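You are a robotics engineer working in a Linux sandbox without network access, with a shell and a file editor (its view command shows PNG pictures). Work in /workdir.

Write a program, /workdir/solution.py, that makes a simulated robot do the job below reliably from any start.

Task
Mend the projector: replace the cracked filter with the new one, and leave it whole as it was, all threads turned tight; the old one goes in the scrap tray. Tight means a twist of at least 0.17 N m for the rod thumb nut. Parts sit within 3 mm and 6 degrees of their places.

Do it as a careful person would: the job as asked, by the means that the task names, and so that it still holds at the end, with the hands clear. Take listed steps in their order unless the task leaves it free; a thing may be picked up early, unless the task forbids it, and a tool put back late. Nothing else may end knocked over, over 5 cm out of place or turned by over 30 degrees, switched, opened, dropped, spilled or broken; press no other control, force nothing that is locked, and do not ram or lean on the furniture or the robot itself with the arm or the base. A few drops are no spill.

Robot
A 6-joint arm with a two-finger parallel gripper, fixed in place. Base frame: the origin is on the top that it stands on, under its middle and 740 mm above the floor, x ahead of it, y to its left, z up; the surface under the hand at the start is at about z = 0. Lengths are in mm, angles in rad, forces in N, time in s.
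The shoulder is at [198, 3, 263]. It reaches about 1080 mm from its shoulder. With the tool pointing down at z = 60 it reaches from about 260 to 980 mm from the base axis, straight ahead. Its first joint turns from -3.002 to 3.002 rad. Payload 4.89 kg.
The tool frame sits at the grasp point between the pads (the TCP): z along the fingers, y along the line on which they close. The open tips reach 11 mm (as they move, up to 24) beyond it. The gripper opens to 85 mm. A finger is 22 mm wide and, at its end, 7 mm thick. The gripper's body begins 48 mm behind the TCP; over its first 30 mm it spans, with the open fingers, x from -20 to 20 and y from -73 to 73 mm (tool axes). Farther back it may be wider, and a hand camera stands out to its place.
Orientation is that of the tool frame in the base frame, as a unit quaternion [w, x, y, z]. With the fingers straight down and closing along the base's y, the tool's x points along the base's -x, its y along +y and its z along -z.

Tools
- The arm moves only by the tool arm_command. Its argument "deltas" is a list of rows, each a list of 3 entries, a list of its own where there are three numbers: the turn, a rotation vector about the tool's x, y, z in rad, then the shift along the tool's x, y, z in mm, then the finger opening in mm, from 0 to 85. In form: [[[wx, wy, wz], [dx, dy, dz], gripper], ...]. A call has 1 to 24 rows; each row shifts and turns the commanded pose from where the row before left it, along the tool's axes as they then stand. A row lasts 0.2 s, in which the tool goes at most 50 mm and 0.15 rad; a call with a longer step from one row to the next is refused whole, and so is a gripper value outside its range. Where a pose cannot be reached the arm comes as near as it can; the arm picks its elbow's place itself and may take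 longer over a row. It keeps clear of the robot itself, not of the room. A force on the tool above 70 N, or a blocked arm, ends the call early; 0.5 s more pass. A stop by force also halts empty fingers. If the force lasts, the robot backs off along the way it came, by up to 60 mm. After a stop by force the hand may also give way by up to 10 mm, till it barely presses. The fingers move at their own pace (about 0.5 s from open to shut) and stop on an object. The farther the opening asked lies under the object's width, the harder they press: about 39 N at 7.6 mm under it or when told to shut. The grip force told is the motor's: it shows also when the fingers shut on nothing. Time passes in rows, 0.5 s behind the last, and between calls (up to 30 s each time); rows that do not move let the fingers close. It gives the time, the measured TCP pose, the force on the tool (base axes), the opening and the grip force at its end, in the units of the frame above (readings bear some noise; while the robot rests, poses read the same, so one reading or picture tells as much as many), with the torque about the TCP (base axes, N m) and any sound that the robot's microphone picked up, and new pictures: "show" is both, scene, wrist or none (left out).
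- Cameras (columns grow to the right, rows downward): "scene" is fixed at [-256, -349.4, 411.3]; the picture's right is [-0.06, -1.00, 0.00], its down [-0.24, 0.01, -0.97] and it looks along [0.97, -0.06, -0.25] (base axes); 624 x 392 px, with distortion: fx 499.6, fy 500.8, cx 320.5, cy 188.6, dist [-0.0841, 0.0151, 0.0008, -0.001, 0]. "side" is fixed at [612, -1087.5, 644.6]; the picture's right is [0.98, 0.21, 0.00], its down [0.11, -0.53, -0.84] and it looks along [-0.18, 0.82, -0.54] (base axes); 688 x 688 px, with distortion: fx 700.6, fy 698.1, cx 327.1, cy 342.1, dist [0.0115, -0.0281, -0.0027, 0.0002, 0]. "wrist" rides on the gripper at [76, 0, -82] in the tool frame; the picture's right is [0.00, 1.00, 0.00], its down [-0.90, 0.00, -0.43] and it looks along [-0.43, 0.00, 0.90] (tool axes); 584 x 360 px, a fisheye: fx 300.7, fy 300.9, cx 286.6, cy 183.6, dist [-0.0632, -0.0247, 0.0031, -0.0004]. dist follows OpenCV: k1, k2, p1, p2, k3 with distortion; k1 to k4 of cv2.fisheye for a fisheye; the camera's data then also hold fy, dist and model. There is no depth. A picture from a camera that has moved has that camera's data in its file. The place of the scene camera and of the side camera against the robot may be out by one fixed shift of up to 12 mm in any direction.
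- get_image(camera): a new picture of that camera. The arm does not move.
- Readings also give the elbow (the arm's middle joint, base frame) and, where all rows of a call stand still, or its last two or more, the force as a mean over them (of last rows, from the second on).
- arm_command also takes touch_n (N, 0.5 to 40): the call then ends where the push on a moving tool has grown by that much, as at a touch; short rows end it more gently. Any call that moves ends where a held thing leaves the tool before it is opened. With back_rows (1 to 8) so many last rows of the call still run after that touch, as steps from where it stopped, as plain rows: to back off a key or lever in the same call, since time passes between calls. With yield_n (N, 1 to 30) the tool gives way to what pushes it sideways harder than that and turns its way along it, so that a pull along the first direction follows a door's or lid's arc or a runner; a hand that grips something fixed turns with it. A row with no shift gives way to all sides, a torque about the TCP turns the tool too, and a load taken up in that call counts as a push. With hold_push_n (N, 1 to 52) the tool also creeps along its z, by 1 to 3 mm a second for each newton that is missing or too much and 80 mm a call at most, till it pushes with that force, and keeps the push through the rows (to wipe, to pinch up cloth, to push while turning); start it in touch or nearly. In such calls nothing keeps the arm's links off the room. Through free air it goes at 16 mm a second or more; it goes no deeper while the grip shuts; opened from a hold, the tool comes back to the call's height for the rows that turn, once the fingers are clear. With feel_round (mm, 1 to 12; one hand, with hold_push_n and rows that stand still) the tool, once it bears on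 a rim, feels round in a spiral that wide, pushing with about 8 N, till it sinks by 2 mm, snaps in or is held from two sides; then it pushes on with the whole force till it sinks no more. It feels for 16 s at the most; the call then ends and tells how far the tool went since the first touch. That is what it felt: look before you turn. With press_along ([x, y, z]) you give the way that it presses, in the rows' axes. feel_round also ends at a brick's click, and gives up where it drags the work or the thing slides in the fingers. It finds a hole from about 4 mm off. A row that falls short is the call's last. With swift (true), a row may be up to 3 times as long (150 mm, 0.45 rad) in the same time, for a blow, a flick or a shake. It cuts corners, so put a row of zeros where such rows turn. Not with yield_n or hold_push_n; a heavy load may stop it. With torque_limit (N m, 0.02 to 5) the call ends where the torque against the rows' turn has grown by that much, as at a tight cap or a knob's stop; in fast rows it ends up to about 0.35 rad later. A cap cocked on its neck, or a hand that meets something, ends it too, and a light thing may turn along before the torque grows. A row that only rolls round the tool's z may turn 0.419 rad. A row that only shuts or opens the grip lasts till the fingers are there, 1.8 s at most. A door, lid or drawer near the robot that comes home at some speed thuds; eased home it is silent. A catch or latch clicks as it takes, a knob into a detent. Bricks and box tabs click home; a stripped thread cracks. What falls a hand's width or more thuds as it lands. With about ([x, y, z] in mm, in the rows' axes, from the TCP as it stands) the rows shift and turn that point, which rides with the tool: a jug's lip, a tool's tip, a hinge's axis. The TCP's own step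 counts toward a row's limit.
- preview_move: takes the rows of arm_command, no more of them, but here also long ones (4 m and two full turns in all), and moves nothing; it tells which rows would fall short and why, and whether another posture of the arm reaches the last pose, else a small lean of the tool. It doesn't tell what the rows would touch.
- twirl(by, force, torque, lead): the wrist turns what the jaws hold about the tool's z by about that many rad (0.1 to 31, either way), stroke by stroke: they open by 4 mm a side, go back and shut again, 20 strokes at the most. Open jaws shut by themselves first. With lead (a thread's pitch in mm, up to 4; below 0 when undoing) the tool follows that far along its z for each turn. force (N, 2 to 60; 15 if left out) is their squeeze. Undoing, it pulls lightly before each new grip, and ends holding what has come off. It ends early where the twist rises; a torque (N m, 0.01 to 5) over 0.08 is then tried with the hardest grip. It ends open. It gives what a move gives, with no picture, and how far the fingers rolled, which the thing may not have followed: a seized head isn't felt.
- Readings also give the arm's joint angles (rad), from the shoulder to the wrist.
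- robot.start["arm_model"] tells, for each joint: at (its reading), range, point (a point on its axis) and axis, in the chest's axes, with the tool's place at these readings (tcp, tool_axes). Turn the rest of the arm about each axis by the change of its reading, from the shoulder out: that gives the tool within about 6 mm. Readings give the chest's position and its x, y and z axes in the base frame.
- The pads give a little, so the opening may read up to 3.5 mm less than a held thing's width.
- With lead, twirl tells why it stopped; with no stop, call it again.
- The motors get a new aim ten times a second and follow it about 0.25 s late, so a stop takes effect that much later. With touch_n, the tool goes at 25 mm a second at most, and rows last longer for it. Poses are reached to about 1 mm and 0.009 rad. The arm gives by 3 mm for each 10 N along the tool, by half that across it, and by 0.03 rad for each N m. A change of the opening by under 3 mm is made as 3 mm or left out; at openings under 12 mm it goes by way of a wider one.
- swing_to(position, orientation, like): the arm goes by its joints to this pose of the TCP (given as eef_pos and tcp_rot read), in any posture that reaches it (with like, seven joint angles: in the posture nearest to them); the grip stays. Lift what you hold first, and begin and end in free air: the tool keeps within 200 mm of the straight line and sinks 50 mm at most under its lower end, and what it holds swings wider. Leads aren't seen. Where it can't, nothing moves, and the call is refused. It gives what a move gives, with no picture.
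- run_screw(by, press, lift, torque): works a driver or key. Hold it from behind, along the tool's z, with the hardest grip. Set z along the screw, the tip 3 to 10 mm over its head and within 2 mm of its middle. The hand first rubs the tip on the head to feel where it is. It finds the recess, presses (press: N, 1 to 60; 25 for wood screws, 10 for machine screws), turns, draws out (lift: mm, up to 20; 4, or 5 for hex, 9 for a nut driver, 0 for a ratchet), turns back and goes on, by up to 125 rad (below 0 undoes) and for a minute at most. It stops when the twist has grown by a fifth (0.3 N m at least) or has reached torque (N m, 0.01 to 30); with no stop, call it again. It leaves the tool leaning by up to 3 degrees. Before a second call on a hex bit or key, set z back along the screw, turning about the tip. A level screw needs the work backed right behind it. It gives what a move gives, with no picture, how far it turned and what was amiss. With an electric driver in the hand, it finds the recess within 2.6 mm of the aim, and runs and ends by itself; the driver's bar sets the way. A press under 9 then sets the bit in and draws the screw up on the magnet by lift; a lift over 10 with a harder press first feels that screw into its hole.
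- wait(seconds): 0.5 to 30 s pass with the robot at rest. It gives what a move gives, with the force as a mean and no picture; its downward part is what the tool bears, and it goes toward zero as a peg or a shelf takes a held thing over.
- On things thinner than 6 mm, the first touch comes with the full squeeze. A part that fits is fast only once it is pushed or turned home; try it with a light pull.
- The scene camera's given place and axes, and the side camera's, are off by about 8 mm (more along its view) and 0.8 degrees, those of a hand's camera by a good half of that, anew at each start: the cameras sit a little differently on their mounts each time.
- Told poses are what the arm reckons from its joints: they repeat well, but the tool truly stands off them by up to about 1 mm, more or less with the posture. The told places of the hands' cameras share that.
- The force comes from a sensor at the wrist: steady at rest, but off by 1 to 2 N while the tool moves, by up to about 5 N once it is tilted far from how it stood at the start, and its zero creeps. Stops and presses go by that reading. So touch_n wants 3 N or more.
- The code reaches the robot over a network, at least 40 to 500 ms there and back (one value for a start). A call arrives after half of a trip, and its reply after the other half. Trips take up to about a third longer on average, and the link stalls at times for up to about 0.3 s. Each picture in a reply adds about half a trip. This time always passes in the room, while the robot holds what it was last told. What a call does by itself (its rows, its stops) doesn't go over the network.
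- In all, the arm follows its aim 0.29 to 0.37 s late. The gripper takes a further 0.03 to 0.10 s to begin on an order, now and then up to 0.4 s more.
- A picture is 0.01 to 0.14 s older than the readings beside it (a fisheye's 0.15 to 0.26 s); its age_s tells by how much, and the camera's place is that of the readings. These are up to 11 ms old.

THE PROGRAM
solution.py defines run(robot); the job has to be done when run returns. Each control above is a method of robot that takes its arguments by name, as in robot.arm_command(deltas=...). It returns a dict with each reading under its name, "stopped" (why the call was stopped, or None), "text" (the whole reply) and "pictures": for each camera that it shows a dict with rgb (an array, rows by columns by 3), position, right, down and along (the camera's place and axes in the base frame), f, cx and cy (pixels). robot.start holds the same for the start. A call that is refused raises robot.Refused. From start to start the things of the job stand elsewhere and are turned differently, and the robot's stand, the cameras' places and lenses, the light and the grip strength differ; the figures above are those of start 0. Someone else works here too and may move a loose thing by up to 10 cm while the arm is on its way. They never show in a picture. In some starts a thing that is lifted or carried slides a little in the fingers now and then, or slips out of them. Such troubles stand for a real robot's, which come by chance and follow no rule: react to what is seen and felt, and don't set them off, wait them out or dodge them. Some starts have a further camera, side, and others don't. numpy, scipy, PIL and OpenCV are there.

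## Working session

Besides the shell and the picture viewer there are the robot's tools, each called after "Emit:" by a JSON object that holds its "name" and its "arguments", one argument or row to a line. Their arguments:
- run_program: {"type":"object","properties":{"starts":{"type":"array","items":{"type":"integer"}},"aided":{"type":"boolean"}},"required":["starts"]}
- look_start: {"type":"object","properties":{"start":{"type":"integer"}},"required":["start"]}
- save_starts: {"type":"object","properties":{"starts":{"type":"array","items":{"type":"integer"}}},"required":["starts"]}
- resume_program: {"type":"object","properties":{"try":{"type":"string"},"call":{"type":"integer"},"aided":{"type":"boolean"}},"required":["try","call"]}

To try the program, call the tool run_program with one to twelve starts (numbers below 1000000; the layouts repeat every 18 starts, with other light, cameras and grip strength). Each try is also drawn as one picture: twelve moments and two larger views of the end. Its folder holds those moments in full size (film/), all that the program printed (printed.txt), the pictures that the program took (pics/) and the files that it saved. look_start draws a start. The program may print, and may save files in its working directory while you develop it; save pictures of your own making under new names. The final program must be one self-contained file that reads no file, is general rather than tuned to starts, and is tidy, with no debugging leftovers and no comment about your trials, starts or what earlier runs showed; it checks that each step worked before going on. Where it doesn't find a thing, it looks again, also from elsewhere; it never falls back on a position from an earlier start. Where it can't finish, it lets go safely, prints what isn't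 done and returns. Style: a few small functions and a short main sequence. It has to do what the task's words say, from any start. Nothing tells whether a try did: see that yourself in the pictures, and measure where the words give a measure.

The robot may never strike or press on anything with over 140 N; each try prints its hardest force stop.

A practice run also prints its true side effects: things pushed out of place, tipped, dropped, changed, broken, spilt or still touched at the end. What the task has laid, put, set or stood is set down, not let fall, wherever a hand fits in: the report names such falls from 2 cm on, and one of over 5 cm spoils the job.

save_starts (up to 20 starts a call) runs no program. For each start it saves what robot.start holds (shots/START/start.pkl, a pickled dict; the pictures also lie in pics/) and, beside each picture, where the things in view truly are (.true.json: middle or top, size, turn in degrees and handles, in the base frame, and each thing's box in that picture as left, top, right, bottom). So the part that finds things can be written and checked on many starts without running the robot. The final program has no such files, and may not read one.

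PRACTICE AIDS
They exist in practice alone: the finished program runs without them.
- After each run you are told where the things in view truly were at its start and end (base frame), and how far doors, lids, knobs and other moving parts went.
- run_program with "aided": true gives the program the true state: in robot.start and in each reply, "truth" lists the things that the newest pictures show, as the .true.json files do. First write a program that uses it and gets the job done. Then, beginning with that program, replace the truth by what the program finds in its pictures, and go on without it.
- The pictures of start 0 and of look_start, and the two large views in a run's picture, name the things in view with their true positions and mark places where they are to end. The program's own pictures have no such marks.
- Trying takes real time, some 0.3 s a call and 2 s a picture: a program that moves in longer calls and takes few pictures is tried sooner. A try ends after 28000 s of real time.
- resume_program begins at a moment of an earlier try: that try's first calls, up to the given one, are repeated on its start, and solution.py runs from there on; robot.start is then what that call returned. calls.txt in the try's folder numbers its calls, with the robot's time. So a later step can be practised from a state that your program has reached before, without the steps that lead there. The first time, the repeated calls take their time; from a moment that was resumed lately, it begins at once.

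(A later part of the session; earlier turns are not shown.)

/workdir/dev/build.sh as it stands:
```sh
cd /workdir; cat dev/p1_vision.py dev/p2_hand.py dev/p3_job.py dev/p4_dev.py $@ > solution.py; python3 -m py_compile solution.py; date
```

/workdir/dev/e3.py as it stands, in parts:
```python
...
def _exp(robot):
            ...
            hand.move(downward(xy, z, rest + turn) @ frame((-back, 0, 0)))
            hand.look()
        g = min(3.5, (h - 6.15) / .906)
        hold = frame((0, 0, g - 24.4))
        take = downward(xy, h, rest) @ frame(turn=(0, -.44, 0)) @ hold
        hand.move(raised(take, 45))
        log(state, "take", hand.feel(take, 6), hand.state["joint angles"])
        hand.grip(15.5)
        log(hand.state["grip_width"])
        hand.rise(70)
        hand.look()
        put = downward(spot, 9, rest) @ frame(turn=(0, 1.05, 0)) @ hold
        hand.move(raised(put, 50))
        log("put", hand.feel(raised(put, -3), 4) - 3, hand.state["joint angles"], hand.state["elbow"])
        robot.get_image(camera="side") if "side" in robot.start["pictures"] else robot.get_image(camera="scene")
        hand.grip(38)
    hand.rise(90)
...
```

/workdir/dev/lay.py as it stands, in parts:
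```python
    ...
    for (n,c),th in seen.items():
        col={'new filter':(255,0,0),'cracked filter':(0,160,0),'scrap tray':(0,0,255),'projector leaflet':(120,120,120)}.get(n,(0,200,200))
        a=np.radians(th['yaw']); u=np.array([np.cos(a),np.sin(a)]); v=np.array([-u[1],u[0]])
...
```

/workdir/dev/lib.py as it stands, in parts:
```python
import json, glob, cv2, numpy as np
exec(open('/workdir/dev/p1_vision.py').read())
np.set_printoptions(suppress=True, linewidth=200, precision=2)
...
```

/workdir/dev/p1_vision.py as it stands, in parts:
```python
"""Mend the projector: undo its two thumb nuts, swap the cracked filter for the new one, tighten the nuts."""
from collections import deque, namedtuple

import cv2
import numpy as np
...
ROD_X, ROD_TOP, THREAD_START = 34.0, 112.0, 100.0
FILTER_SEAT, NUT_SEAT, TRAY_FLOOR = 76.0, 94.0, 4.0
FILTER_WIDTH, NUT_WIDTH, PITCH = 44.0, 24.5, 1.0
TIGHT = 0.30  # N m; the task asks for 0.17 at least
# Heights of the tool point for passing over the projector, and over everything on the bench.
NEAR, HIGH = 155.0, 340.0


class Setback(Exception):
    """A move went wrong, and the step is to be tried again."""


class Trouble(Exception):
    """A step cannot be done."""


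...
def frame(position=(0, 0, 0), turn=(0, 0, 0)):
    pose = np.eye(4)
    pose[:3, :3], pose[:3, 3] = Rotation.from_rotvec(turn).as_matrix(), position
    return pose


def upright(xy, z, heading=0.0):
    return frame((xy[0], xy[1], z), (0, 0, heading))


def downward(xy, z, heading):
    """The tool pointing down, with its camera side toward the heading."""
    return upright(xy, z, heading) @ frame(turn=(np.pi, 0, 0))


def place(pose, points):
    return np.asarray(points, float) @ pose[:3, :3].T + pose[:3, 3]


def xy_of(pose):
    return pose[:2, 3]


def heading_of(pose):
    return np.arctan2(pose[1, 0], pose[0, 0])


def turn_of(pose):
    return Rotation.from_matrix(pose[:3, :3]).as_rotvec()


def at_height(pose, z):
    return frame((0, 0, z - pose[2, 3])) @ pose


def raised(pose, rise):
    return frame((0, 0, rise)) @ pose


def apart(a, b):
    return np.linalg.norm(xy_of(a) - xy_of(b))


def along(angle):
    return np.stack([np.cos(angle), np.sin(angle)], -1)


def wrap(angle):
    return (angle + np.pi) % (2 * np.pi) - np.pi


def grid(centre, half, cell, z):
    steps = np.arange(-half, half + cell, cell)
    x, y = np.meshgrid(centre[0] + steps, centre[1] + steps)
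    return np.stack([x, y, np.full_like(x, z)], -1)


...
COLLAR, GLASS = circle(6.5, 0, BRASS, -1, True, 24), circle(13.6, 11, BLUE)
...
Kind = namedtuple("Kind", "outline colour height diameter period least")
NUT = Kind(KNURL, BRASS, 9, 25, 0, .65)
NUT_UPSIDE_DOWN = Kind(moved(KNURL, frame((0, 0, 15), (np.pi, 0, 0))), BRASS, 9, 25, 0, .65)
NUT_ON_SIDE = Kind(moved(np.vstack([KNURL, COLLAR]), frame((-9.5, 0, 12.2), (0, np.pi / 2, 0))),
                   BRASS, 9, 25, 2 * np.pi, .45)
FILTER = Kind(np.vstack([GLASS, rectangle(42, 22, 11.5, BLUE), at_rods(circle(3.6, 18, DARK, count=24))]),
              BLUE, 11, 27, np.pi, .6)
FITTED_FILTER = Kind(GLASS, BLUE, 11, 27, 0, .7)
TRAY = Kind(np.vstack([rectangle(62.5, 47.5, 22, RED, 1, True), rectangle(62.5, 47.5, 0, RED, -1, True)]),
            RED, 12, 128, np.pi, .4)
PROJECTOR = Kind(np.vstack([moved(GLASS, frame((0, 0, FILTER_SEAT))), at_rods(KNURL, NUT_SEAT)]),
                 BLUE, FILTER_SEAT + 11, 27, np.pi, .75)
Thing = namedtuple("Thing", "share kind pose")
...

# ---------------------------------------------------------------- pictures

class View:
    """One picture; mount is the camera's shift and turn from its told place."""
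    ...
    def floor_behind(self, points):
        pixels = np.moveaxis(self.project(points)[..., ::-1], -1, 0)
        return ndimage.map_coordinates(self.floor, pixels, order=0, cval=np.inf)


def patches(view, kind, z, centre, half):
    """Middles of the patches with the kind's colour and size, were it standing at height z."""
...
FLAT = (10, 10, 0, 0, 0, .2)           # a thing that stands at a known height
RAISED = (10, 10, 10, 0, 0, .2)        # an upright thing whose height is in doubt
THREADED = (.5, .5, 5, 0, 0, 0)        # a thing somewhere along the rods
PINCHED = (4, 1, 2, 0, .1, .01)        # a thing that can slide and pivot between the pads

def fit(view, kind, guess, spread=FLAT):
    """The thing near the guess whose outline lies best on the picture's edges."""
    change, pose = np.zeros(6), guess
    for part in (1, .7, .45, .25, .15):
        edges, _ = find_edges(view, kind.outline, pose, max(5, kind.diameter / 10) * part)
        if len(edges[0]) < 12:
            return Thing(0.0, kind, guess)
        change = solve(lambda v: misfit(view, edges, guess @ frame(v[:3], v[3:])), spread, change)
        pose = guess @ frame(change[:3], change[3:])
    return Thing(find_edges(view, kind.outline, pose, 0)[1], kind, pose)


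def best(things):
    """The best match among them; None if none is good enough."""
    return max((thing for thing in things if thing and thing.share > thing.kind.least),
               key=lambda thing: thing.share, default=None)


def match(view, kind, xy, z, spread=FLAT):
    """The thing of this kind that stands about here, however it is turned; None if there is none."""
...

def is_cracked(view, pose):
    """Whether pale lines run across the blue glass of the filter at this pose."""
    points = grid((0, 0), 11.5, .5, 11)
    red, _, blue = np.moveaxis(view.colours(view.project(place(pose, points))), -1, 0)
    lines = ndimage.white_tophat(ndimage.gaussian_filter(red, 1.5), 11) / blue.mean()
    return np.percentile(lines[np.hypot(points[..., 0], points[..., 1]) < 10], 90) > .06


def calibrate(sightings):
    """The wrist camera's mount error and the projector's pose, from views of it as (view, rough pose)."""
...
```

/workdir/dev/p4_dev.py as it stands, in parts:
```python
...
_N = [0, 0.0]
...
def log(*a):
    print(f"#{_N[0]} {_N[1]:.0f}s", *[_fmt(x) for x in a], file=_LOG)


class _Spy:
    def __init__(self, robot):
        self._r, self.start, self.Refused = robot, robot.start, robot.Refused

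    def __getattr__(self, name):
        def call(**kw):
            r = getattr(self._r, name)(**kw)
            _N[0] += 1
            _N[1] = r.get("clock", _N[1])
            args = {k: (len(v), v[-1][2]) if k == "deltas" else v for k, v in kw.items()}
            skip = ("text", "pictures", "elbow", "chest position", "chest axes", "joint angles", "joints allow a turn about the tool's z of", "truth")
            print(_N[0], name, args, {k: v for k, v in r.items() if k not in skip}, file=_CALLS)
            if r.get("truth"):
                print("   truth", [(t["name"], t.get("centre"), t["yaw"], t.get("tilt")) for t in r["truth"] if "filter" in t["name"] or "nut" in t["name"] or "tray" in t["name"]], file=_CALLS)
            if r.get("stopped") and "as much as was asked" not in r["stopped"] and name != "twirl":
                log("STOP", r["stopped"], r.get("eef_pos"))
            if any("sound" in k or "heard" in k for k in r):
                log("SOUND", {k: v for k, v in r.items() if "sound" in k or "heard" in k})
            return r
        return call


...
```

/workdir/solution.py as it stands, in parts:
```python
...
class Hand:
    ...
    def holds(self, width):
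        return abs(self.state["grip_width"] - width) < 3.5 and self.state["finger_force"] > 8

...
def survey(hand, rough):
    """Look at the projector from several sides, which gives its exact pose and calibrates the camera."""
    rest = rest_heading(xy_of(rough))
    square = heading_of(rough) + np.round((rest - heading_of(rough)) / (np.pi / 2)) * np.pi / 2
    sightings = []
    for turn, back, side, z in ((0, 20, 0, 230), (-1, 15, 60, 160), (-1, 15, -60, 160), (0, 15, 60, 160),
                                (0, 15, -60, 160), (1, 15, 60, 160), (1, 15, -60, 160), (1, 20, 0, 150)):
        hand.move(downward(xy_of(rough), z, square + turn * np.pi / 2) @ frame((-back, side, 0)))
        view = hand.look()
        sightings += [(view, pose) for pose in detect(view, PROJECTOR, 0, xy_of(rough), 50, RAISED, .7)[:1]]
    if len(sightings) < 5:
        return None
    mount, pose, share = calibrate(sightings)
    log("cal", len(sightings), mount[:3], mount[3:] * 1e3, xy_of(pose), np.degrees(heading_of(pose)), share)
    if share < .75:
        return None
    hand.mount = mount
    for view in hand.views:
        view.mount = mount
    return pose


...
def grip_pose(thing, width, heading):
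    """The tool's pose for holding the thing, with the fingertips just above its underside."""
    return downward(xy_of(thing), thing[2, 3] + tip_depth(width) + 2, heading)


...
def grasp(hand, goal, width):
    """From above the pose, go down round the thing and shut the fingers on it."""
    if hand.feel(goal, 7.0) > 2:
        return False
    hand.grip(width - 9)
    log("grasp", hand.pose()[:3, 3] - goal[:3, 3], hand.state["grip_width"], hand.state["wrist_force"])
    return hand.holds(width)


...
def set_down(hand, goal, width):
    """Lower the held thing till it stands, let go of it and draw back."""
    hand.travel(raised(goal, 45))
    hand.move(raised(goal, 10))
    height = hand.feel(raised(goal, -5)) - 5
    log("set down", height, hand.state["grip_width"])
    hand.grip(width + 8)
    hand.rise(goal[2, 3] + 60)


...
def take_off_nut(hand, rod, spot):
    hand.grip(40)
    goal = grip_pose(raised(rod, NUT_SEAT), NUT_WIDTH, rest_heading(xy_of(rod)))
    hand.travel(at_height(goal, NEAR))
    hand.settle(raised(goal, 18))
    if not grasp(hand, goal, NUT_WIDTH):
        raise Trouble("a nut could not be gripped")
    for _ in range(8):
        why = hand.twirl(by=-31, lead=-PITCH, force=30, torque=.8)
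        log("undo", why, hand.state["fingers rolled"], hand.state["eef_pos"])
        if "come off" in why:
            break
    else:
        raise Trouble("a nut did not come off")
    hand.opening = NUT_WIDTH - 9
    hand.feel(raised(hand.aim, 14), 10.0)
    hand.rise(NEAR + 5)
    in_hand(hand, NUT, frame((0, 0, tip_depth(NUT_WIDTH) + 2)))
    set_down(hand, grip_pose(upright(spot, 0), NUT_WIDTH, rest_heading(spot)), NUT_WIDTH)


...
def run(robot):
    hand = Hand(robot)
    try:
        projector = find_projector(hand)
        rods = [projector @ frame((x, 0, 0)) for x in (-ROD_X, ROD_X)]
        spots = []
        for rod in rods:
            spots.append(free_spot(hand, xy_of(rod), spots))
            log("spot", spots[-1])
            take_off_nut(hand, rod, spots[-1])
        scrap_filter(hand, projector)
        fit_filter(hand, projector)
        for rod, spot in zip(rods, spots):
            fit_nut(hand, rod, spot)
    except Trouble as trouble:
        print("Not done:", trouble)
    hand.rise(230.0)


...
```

View /tmp/m.png

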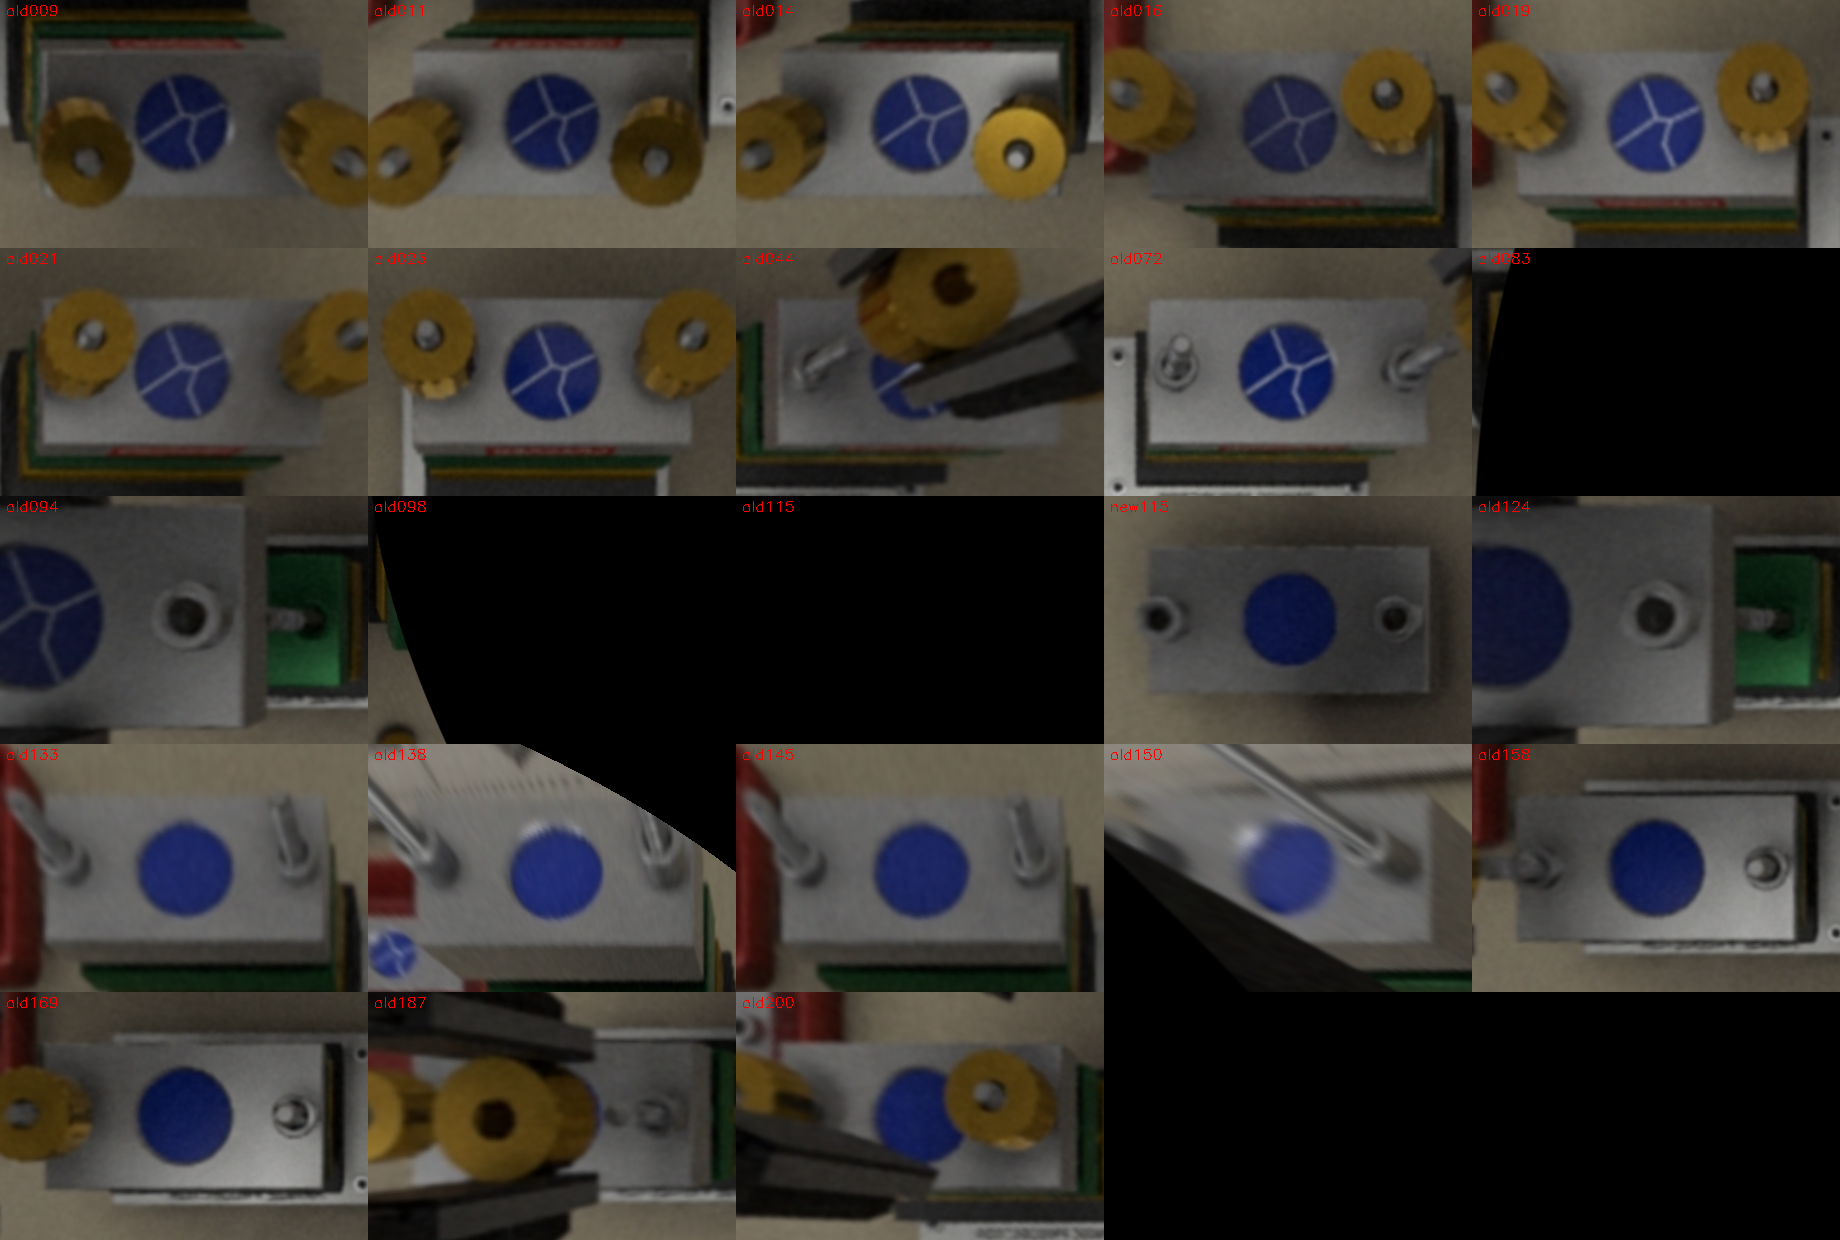

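```bash
cd /workdir; python3 - <<'E'
s=open('dev/p1_vision.py').read()
s=s.replace('''from collections import deque, namedtuple
''','''from collections import deque, namedtuple
from itertools import chain
''')
s=s.replace('''FILTER_SEAT, NUT_SEAT, TRAY_FLOOR = 76.0, 94.0, 4.0''','''FILTER_SEAT, FILTER_TOP, NUT_SEAT, TRAY_FLOOR = 76.0, 88.0, 94.0, 4.0''')
s=s.replace('''NEAR, HIGH = 155.0, 340.0


class Setback(Exception):
    """A move went wrong, and the step is to be tried again."""


class Trouble(Exception):
    """A step cannot be done."""
''','''NEAR, HIGH = 155.0, 340.0


class Setback(Exception):
    """Something went wrong, and the step is to be tried again."""
''')
s=s.replace('''PINCHED = (4, 1, 2, 0, .1, .01)        # a thing that can slide and pivot between the pads''','''PINCHED = (4, 1, 0, 0, 0, .02)         # a thing that can slide between the pads''')
s=s.replace('''    change, pose = np.zeros(6), guess
    for part''','''    change, pose, spread = np.zeros(6), guess, np.multiply(spread, [1, 1, 1, 1, 1, kind.period > 0])
    for part''')
s=s.replace('''def is_cracked(''','''def spot(view, kinds, z, centre, half, spread=FLAT):
    """The things of these kinds that stand at height z within half of the centre, the nearest to it first."""
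    middles = sorted(patches(view, kinds[0], z, centre, half), key=lambda xy: np.linalg.norm(xy - centre[:2]))
    return filter(None, (best(match(view, kind, xy, z, spread) for kind in kinds) for xy in middles))


def is_cracked(''')
open('dev/p1_vision.py','w').write(s)
E
cat > dev/p2_hand.py <<'E'


# ---------------------------------------------------------------- the arm

ARM_AXIS, ARM_OFFSET = np.array([60.0, 0.0]), 133.0
LEVELS = (NEAR + 20, 230.0, 280.0, HIGH)


def polar(xy):
    x, y = np.moveaxis(xy - ARM_AXIS, -1, 0)
    return np.hypot(x, y), np.arctan2(y, x)


def rest_heading(xy):
    """The tool's heading at this place with the last joint in the middle of its range."""
    radius, bearing = polar(xy)
    return bearing - np.arcsin(np.minimum(ARM_OFFSET / radius, 1)) + np.pi


def roll_of(pose):
    return wrap(heading_of(pose) - rest_heading(xy_of(pose)))


def path(start, goal, step, most=200):
    """Tool poses from start to goal, round the arm's axis and within the last joint's range."""
    ends = np.array([[*polar(xy_of(p)), p[2, 3], rest_heading(xy_of(p)) + roll_of(p)] for p in (start, goal)])
    change = ends[1] - ends[0]
    leans = [turn_of(np.linalg.inv(downward((0, 0), 0, heading_of(p))) @ p) for p in (start, goal)]
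    length = np.linalg.norm([change[0], change[1] * ends[:, 0].max(), change[2]])
    count = int(max(length / step, (abs(change[3]) + np.linalg.norm(leans[1] - leans[0])) / .14)) + 1
    poses = []
    for part in np.linspace(0, 1, min(count, most) + 1)[1:]:
        radius, bearing, z, heading = ends[0] + part * change
        lean = leans[0] + part * (leans[1] - leans[0])
        poses.append(downward(ARM_AXIS + radius * along(bearing), z, heading) @ frame(turn=lean))
    return poses


def tip_depth(opening):
    return np.interp(opening, [24, 44, 60, 85], [24.4, 22.3, 19.3, 11.4])


def hand_points(opening):
    """Points on the outside of the fingers, knuckles, palm, wrist and camera, in the tool's frame."""
    half, tip = opening / 2, tip_depth(opening)
    corners = [(11, half + 8, tip), (11, half + 14, tip - 20), (14, half + 20, tip - 36), (14, half + 32, tip - 46),
               (14, (half + 101) / 2, tip / 2 - 60), (14, 69, -75), (38, 25, -62), (40, 30, -150), (55, 45, -240)]
    points = [(a * x, b * y, z) for x, y, z in corners for a in (-1, 0, 1) for b in (-1, 1)]
    return np.array(points + [(x, y, z) for x, z in ((60, -85), (85, -75), (108, -90)) for y in (-20, 0, 20)])


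class Hand:
    """The robot's hand and its camera, with what they have seen and done so far."""

    def __init__(self, robot):
        self.robot, self.state, self.opening, self.load = robot, robot.start, 85.0, 0.0
        self.aim, self.mount = self.pose(), np.zeros(6)
        self.views, self.tried, self.parked = deque(maxlen=70), [], []

    def pose(self):
        w, x, y, z = self.state["tcp_rot"]
        return frame(self.state["eef_pos"], Rotation.from_quat([x, y, z, w]).as_rotvec())

    def holds(self, width):
        return abs(self.state["grip_width"] - width) < 3.5 and self.state["finger_force"] > 8

    def rows(self, poses):
        steps = [np.linalg.inv(a) @ b for a, b in zip([self.aim] + poses, poses)]
        return [[turn_of(step).tolist(), step[:3, 3].tolist(), self.opening] for step in steps]

    def command(self, rows, **options):
        self.state = self.robot.arm_command(deltas=rows, **options)
        if self.load and not self.holds(self.load):
            self.load, self.aim = 0.0, self.pose()
            raise Setback("the part slipped out of the fingers")

    def stay(self, **options):
        self.command(self.rows([self.aim]), **options)

    def grip(self, opening):
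        self.opening, self.load = float(opening), 0.0
        self.stay()

    def look(self):
        self.stay(show="wrist")
        self.views.append(View(self.state["pictures"]["wrist"], self.mount))
        return self.views[-1]

    def advance(self, goal, step, **guard):
        """Go toward the pose; tells whether it got there without a stop."""
        rows = self.rows(path(self.aim, goal, step))
        for first in range(0, len(rows), 24):
            self.command(rows[first:first + 24], **guard)
            if self.state["stopped"]:
                break
        error = np.linalg.inv(goal) @ self.pose()
        arrived = not self.state["stopped"] and np.linalg.norm(error[:3, 3]) < 6
        # Half of a small error is friction, the other half is taken as drift of the commanded pose.
        self.aim = goal @ frame(error[:3, 3] / 2, turn_of(error) / 2) if arrived else self.pose()
        return arrived

    def move(self, goal):
        if not self.advance(goal, 25.0 if self.load else 45.0):
            raise Setback("the arm was stopped on its way")

    def settle(self, goal):
        """Go to the pose as exactly as the arm's friction lets it."""
        for _ in range(4):
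            self.move(goal)
            if apart(self.pose(), goal) < .35:
                break

    def feel(self, goal, force=6.0):
        """Go slowly up or down to the pose, but stop at a touch that comes again; tells how much was left."""
        left = np.inf
        for _ in range(4):
            arrived = self.advance(goal, 4.0, touch_n=force)
            before, left = left, abs(self.pose()[2, 3] - goal[2, 3])
            if arrived or left > before - 1:
                break
        return left

    def feel_round(self, radius):
        self.stay(hold_push_n=10, feel_round=radius)
        self.aim = self.pose()

    def twirl(self, sense, torque):
        """Turn a nut in (sense 1) or out (-1) till the robot stops; tells why it did."""
        for _ in range(7):
            self.state = self.robot.twirl(by=31 * sense, lead=PITCH * sense, force=30, torque=torque)
            self.aim = self.pose()
            log("twirl", self.state["stopped"], self.state["fingers rolled"], self.state["eef_pos"])
            if self.state["stopped"]:
                break
        return self.state["stopped"] or ""

    def is_free(self, points):
        """Whether the camera has seen through each point; low things may move, so they need a new picture."""
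        free = points[..., 2] > HIGH - 50
        for age, view in enumerate(reversed(self.views)):
            doubt = ~free & (points[..., 2] > (0 if age < 2 else 25))
            free[doubt] = points[doubt][:, 2] > view.floor_behind(points[doubt])
        return free

    def is_clear(self, poses):
        """Whether the hand, and whatever it may carry, is seen to have room at all these poses."""
        body = np.vstack([hand_points(self.opening), [(x, y, 36) for x in (-52, 0, 52) for y in (-32, 0, 32)]])
        return self.is_free(np.array([place(pose, body) for pose in poses])).all()

    def crowding(self, goal):
        """How much of the room close round the hand at this pose is not seen to be free."""
        points, ring = place(goal, hand_points(self.opening)), np.c_[along(np.arange(8) * np.pi / 4), np.zeros(8)]
        return sum((~self.is_free(points[:, None] + margin * ring)).mean() for margin in (2, 4, 8, 16))

    def reaches(self, *goals):
        poses = [pose for a, b in zip((self.aim,) + goals, goals) for pose in path(a, b, 45.0, 6)]
        return "every row is in reach" in self.robot.preview_move(deltas=self.rows(poses))["text"]

    def route(self, goal, *beyond):
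        """Up, across as low as is seen to be clear (else as high as is in reach), and down; None if out of reach."""
        if apart(self.aim, goal) < 3 and abs(roll_of(self.aim) - roll_of(goal)) < .05:
            return [goal] if self.reaches(goal, *beyond) else None
        heights = sorted({max(z, goal[2, 3]) for z in (self.aim[2, 3], *LEVELS)})
        ways = [(at_height(self.aim, z), at_height(goal, z), goal) for z in heights]
        clear = (way for way in ways if self.is_clear([way[0], *path(way[0], way[1], 15.0)]))
        blind = (way for way in ways[::-1] if way[0][2, 3] >= NEAR)
        return next((way for way in chain(clear, blind) if self.reaches(*way, *beyond)), None)

    def travel(self, goal):
        way = self.route(goal)
        if way is None:
            raise Setback("the place is out of reach")
        log("travel", [round(p[2, 3]) for p in way], goal[:3, 3])
        for pose in way:
            if not np.allclose(pose[:3] * [30, 30, 30, 1], self.aim[:3] * [30, 30, 30, 1], atol=1):
                self.move(pose)
E
cat > dev/p3_job.py <<'E'


# ---------------------------------------------------------------- finding things

def view_from(hand, xy, levels=LEVELS, turn=0.0):
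    """A picture from above this place, as low as there is room and as near to it as the arm gets."""
    radius, bearing = polar(xy)
    for part in (0, .3, .6, 1):
        xy = ARM_AXIS + (radius + part * (560 - radius)) * along(np.clip(bearing, -1.7, 1.7))
        goals = [downward(xy, z, polar(xy)[1] + np.pi + turn) for z in levels]
        goal = next((goal for goal in goals if hand.is_clear([goal])), goals[-1])
        if hand.route(goal):
            hand.travel(goal)
            break
    return hand.look()


def views_of(hand, xy, levels=LEVELS):
    """Pictures of this place from three sides, taken one by one."""
    return (view_from(hand, xy, levels, turn) for turn in (0, -1.2, 1.2))


def search(hand, centres):
    """Pictures from high up, taken one by one: first round these places, then all over the bench."""
    places = [xy + out * along(polar(xy)[1]) + left * along(polar(xy)[1] + np.pi / 2) for xy in centres
              for out, left in ((-70, -110), (-70, 110), (-240, 0), (120, -110), (120, 110), (-140, -280), (-140, 280))]
    places += [ARM_AXIS + radius * along(bearing) for radius in (400, 650) for bearing in np.arange(-1.5, 1.6, .5)]
    return (view_from(hand, xy, [HIGH + 40]) for xy in places)


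def find_projector(hand):
    """Search for the projector, first round the red tray as the fixed cameras show it."""
    fixed = [View(picture) for name, picture in hand.robot.start["pictures"].items() if name != "wrist"]
    for view in search(hand, [xy for view in fixed for xy in patches(view, TRAY, 0, (400, -100), 850)][:1]):
        for rough in spot(view, [PROJECTOR], 0, view.origin, 480, RAISED):
            if abs(rough.pose[2, 3]) < 30 and (projector := survey(hand, rough.pose)):
                return projector
    raise Setback("the projector is not to be seen")


def survey(hand, rough):
    """Look at the projector from several sides, which gives its exact pose and calibrates the camera."""
    square = heading_of(rough) + np.round((rest_heading(xy_of(rough)) - heading_of(rough)) / (np.pi / 2)) * np.pi / 2
    sightings = []
    for turn, back, side, z in ((0, 20, 0, 230), (-1, 15, 60, 160), (-1, 15, -60, 160), (0, 15, 60, 160),
                                (0, 15, -60, 160), (1, 15, 60, 160), (1, 15, -60, 160), (1, 20, 0, 150)):
        goal = downward(xy_of(rough), z, square + turn * np.pi / 2) @ frame((-back, side, 0))
        if hand.reaches(goal):
            hand.move(goal)
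            view = hand.look()
            sightings += [(view, thing.pose) for thing in spot(view, [PROJECTOR], 0, xy_of(rough), 50, RAISED)]
    if len(sightings) < 5:
        return None
    mount, pose, share = calibrate(sightings)
    log("cal", len(sightings), mount[:3], mount[3:] * 1e3, xy_of(pose), np.degrees(heading_of(pose)), share)
    projector = best([Thing(share, PROJECTOR, pose)])
    for owner in [hand, *hand.views] if projector else []:
        owner.mount = mount
    return projector


def on_bench(view, kinds, centre):
    """Things of these kinds that lie on the bench or in the tray; those printed on the leaflet don't count."""
    ring = np.c_[(abs(kinds[0].outline[:, 0]).max() + 16) * along(np.arange(24) * np.pi / 12), np.zeros(24)]
    return (thing for thing in spot(view, kinds, 0, centre, 450)
            if np.isfinite(view.floor_behind(place(thing.pose, ring))).mean() > .3)


def locate(hand, name, pick_out, near):
    """Find a loose thing in the pictures so far, else in new ones, and make sure of it from close by."""
    checked = []
    for view in chain(list(hand.views)[::-1], search(hand, [near])):
        for rough in pick_out(view, near):
            if all(apart(rough.pose, pose) > 20 for pose in checked):
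                checked.append(rough.pose)
                for closer in views_of(hand, xy_of(rough.pose)):
                    for thing in pick_out(closer, xy_of(rough.pose)):
                        log("found", name, thing.pose[:3, 3], np.degrees(heading_of(thing.pose)), thing.share, KN(thing), "rough", xy_of(rough.pose))
                        if apart(thing.pose, rough.pose) < 150:
                            return thing
    raise Setback(f"the {name} is not to be seen")


def locate_filter(hand, projector, cracked):
    def filters(view, near):
        return (thing for thing in on_bench(view, [FILTER], near) if is_cracked(view, thing.pose) == cracked)

    return (on_rods(hand, FITTED_FILTER, raised(projector, FILTER_SEAT))
            or locate(hand, "cracked filter" if cracked else "new filter", filters, xy_of(projector)))


def on_rods(hand, kind, seat):
    """The part that is on the rods over this seat; None if it shows from no side."""
    for view in views_of(hand, xy_of(seat), LEVELS[:1]):
        things = [fit(view, kind, at_height(seat, z), THREADED) for z in np.arange(seat[2, 3], ROD_TOP + 1, 6)]
        log("on rods", KN(things[0]), [(t.share, (t.pose - seat)[:3, 3]) for t in [max(things, key=lambda t: t.share)]])
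        if thing := best(thing for thing in things if apart(thing.pose, seat) < 3):
            return thing
    return None


def is_seated(thing, seat):
    return thing is not None and abs(thing.pose[2, 3] - seat[2, 3]) < 2


def free_spots(hand):
    """Some places close by and in easy reach, with bare bench all round them; the best first."""
    points = grid(xy_of(hand.aim), 400, 10.0, 1)
    bare, xy = np.any([view.floor_behind(points) == 0 for view in hand.views], 0), points[..., :2]
    room = np.min([ndimage.distance_transform_edt(np.pad(bare, 1))[1:-1, 1:-1] * 10]
                  + [np.linalg.norm(xy - other, axis=-1) for other in hand.parked], 0)
    radius, bearing = polar(xy)
    score = (np.minimum(room, 90) - .15 * np.linalg.norm(xy - xy_of(hand.aim), axis=-1)
             - .5 * np.maximum(abs(radius - 570) - 150, 0) - 300 * np.maximum(abs(bearing) - 1.4, 0))
    spots = []
    for _ in range(6):
        spots.append(xy.reshape(-1, 2)[score.argmax()])
        score[np.linalg.norm(xy - spots[-1], axis=-1) < 60] = -np.inf
    return spots


# ---------------------------------------------------------------- handling

def grip_pose(thing, width, heading, lean=0.0):
    """The tool's pose for holding the thing, with the fingertips just above its underside."""
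    tips = downward(xy_of(thing), thing[2, 3] + 2 + 11 * abs(np.sin(lean)), heading)
    return tips @ frame(turn=(0, lean, 0)) @ frame((0, 0, -tip_depth(width)))


def lengthwise(thing):
    """The two headings along the thing, the easier for the last joint first."""
    return sorted(heading_of(thing) + np.array([0, np.pi]), key=lambda h: abs(wrap(h - rest_heading(xy_of(thing)))))


def round_about(xy, widest=1.9):
    """Headings for taking a round thing, the easier for the last joint first."""
    return rest_heading(xy) + widest * np.array([0, 1, -1, 2, -2, 3, -3]) / 3


def approach(hand, goals):
    """Go to just above one of these poses: an early one that is in reach, has room and has not been tried."""
    costs = [hand.crowding(goal) + .002 * rank
             + .15 * sum(apart(goal, old) < 25 and abs(roll_of(goal) - roll_of(old)) < .3 for old in hand.tried)
             for rank, goal in enumerate(goals)]
    log("costs", np.array(costs))
    for goal in (goals[i] for i in np.argsort(costs)):
        if hand.route(at_height(goal, NEAR), goal):
            hand.tried.append(goal)
            hand.travel(at_height(goal, NEAR))
            if hand.feel(raised(goal, 45), 7.0) > 3:
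                raise Setback("something is in the way")
            return goal
    raise Setback("the place is out of reach")


def straddle(hand, goal):
    """Lower the open fingers round a thing."""
    hand.settle(raised(goal, 25))
    left = hand.feel(goal, 7.0)
    log("straddle", left, hand.pose()[:3, 3] - goal[:3, 3])
    if left > 5:
        raise Setback("the fingers met something")


def let_go(hand, width):
    hand.grip(width + 12)
    hand.move(raised(hand.aim, 45))


def lift(hand, width, rise):
    """Shut the fingers on the thing between them and draw it up."""
    hand.grip(width - 9)
    log("grip", hand.state["grip_width"], hand.state["finger_force"], hand.state["wrist_force"])
    if hand.holds(width):
        hand.load = width
        if hand.feel(raised(hand.aim, rise), 15.0) < 3:
            return
    let_go(hand, width)
    raise Setback("the part could not be lifted")


def pick(hand, thing, width, headings, lean=0.0):
    """Pick the thing up, after a last look at it; gives its place in the tool's frame."""
    hand.grip(width + 14)
    goal = approach(hand, [grip_pose(thing.pose, width, heading, lean) for heading in headings])
    exact = fit(hand.look(), thing.kind, thing.pose)
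    log("hover", xy_of(exact.pose) - xy_of(thing.pose), exact.share)
    if not best([exact]):
        raise Setback("the part is not where it was seen")
    straddle(hand, exact.pose @ np.linalg.inv(thing.pose) @ goal)
    held = (np.linalg.inv(hand.pose()) @ exact.pose)[:3, 3]
    lift(hand, width, 42)
    return held


def set_down(hand, goal):
    """Lower the held thing till it stands, and let go of it."""
    height = hand.feel(raised(goal, -6)) - 6
    log("set down", height, hand.state["eef_pos"])
    if not -4.5 < height < 9:
        raise Setback("the part does not stand where it should")
    let_go(hand, hand.load)


def park(hand, lean=0.0):
    """Set the held thing down on a free part of the bench."""
    goal = approach(hand, [grip_pose(upright(xy, 0), hand.load, heading, lean)
                           for xy in free_spots(hand) for heading in round_about(xy, .6 if lean else 1.5)])
    hand.parked.append(xy_of(goal))
    set_down(hand, goal)
    hand.tried.pop()


def slide_on(hand, kind, held, seat):
    """Lower the held part over the rods onto its seat, feeling for them if it meets their tips, and let go."""
    hand.travel(at_height(grip_pose(seat, hand.load, heading_of(seat)), NEAR + 5))
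    guess = hand.pose() @ frame(held * [1, 0, 1], (np.pi, 0, 0))
    seen = fit(hand.look(), kind, guess, PINCHED)
    log("in hand", (np.linalg.inv(hand.pose()) @ seen.pose)[:3, 3], np.degrees(heading_of(seen.pose) - heading_of(guess)), seen.share, "was", held)
    goal = seat @ np.linalg.inv(seen.pose if seen.share > .5 else guess) @ hand.pose()
    hand.settle(raised(goal, ROD_TOP - seat[2, 3] + 6))
    for radius in (4, 8, None):
        height = hand.feel(raised(goal, -6)) - 6
        log("slide on", height, xy_of(hand.pose()) - xy_of(goal), hand.state["wrist_force"])
        if height < 5:
            return let_go(hand, hand.load)
        if radius:
            hand.feel_round(radius)
            goal = upright(xy_of(hand.aim), goal[2, 3]) @ frame(turn=turn_of(goal))
    hand.feel(at_height(hand.aim, NEAR), 15.0)
    raise Setback("the part does not go onto the rods")


def turn_nut(hand, nut, sense, torque):
    """Take hold of the nut on its rod and turn it; tells why the turning stopped."""
    goal = grip_pose(nut, NUT_WIDTH, rest_heading(xy_of(nut)))
    hand.grip(NUT_WIDTH + 14)
    hand.travel(at_height(goal, NEAR + 5))
    straddle(hand, goal)
    return hand.twirl(sense, torque)


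def fetch_nut(hand, nut):
    """Pick a loose nut up; one that has toppled is given a quarter turn instead, and None is returned."""
    if nut.kind is NUT:
        return pick(hand, nut, NUT_WIDTH, round_about(xy_of(nut.pose)))
    on_side = heading_of(nut.pose) + np.array([0, .25, -.25, np.pi])
    pick(hand, nut, NUT_WIDTH, on_side if nut.kind is NUT_ON_SIDE else round_about(xy_of(nut.pose)), lean=-.44)
    return park(hand, lean=.95)


# ---------------------------------------------------------------- the steps of the job
# Each step first looks: it tells that it is done only if it sees so, and otherwise does what is missing.

def take_off_nut(hand, projector, x):
    seat = projector @ frame((x, 0, NUT_SEAT))
    nut = on_rods(hand, NUT, seat)
    if nut is None:
        return True
    if "come off" not in turn_nut(hand, at_height(seat, nut.pose[2, 3]), -1, .8):
        let_go(hand, NUT_WIDTH)
        raise Setback("the nut does not come off")
    lift(hand, NUT_WIDTH, 18)
    park(hand)
    return False


def scrap_filter(hand, projector):
    tray = locate(hand, "scrap tray", lambda view, near: on_bench(view, [TRAY], near), xy_of(projector))
    old = locate_filter(hand, projector, cracked=True)
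    if (abs(place(np.linalg.inv(tray.pose) @ old.pose, FILTER.outline[:, :3])) < [62, 47, 30]).all():
        return True
    pick(hand, old, FILTER_WIDTH, lengthwise(old.pose))
    floor = raised(tray.pose, TRAY_FLOOR)
    goal = approach(hand, [grip_pose(floor, FILTER_WIDTH, heading) for heading in lengthwise(floor)])
    exact = fit(hand.look(), TRAY, tray.pose)
    log("tray", xy_of(exact.pose) - xy_of(tray.pose), exact.share)
    if not best([exact]) or apart(exact.pose, tray.pose) > 6:
        raise Setback("the scrap tray is not where it was seen")
    set_down(hand, goal)
    return False


def fit_filter(hand, projector):
    seat = upright(xy_of(projector), FILTER_SEAT, lengthwise(projector)[0])
    new = locate_filter(hand, projector, cracked=False)
    if is_seated(new, seat):
        return True
    slide_on(hand, FILTER, pick(hand, new, FILTER_WIDTH, lengthwise(new.pose)), seat)
    return False


def fit_nut(hand, projector, x):
    seat = projector @ frame((x, 0, NUT_SEAT))
    nut = on_rods(hand, NUT, seat)
    if nut is None:
        held = fetch_nut(hand, locate(hand, "nut", lambda view, near: on_bench(view, LOOSE_NUTS, near), xy_of(seat)))
        if hand.load:
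            slide_on(hand, NUT, held, upright(xy_of(seat), THREAD_START, rest_heading(xy_of(seat))))
        return False
    if nut.pose[2, 3] < THREAD_START + 4:
        why = turn_nut(hand, at_height(seat, nut.pose[2, 3]), 1, TIGHT)
        let_go(hand, NUT_WIDTH)
        if "torque asked for" in why and is_seated(on_rods(hand, NUT, seat), seat):
            return True
    take_off_nut(hand, projector, x)
    return False


def withdraw(hand):
    hand.travel(at_height(hand.aim, max(hand.aim[2, 3], LEVELS[1])))
    return True


def until_done(hand, step, *arguments):
    """Repeat the step, each time with an empty hand, till it tells that it is done; None if it never does."""
    for _ in range(12):
        try:
            if hand.load:
                park(hand)
            log("==", step.__name__, arguments[1:])
            if result := step(hand, *arguments):
                return result
        except (Setback, hand.robot.Refused) as setback:
            print(f"{step.__name__.replace('_', ' ')}: {setback}")
            log("SETBACK", setback)
    return None


def run(robot):
    hand = Hand(robot)
    steps = [("taking off the first nut", take_off_nut, -ROD_X),
             ("taking off the second nut", take_off_nut, ROD_X),
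             ("putting the cracked filter in the tray", scrap_filter),
             ("fitting the new filter", fit_filter),
             ("screwing on the first nut", fit_nut, -ROD_X),
             ("screwing on the second nut", fit_nut, ROD_X)]
    projector = until_done(hand, find_projector)
    while projector and steps and until_done(hand, steps[0][1], projector.pose, *steps[0][2:]):
        steps.pop(0)
    until_done(hand, withdraw)
    print("Not done: " + "; ".join(step[0] for step in steps) if steps else "The projector is mended.")
E
python3 - <<'E'
s=open('/workdir/dev/p1_vision.py').read()
s=s.replace('''FILTER = Kind(np.vstack([GLASS, rect''','''LOOSE_NUTS = [NUT, NUT_UPSIDE_DOWN, NUT_ON_SIDE]
FILTER = Kind(np.vstack([GLASS, rect''')
open('/workdir/dev/p1_vision.py','w').write(s)
s=open('/workdir/dev/p4_dev.py').read()
s=s.replace('''class _Spy:''','''def KN(thing):
    return [k for k, v in globals().items() if v is thing.kind][0]


class _Spy:''')
s=s.replace('''            _N[0] += 1
''','''            _N[0] += 1
            if name == "preview_move":
                print(_N[0], name, r["text"][:200], file=_CALLS)
                if "every" not in r["text"]:
                    log("PREVIEW", r["text"][:110])
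                return r
''')
open('/workdir/dev/p4_dev.py','w').write(s)
E
sh dev/build.sh; head -20 runs/005_start0/calls.txt; head runs/007_start10/calls.txt | cut -c1-200; sed -n '108,118p' runs/007_start10/calls.txt | cut -c1-200
```

```text
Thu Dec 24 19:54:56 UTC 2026
1 3.0 s arm_command
2 4.9 s arm_command
3 5.8 s arm_command
4 8.0 s arm_command
5 8.9 s arm_command
6 12.2 s arm_command
7 13.2 s arm_command
8 14.7 s arm_command
9 15.7 s arm_command
10 18.9 s arm_command
11 19.9 s arm_command
12 22.3 s arm_command
13 23.3 s arm_command
14 27.5 s arm_command
15 28.4 s arm_command
16 29.9 s arm_command
17 30.9 s arm_command
18 32.2 s arm_command
19 33.1 s arm_command
20 34.8 s arm_command
1 1.1 s arm_command
2 4.2 s arm_command
3 5.2 s arm_command
4 7.4 s arm_command
5 8.3 s arm_command
6 11.5 s arm_command
7 12.4 s arm_command
8 13.9 s arm_command
9 14.8 s arm_command
10 18.1 s arm_command
108 572.0 s arm_command
109 572.9 s arm_command
110 573.0 s preview_move
111 573.0 s preview_move
112 573.1 s preview_move
113 574.4 s arm_command
114 575.8 s arm_command
115 577.1 s arm_command
116 578.4 s arm_command
117 579.7 s arm_command
118 581.0 s arm_command
```

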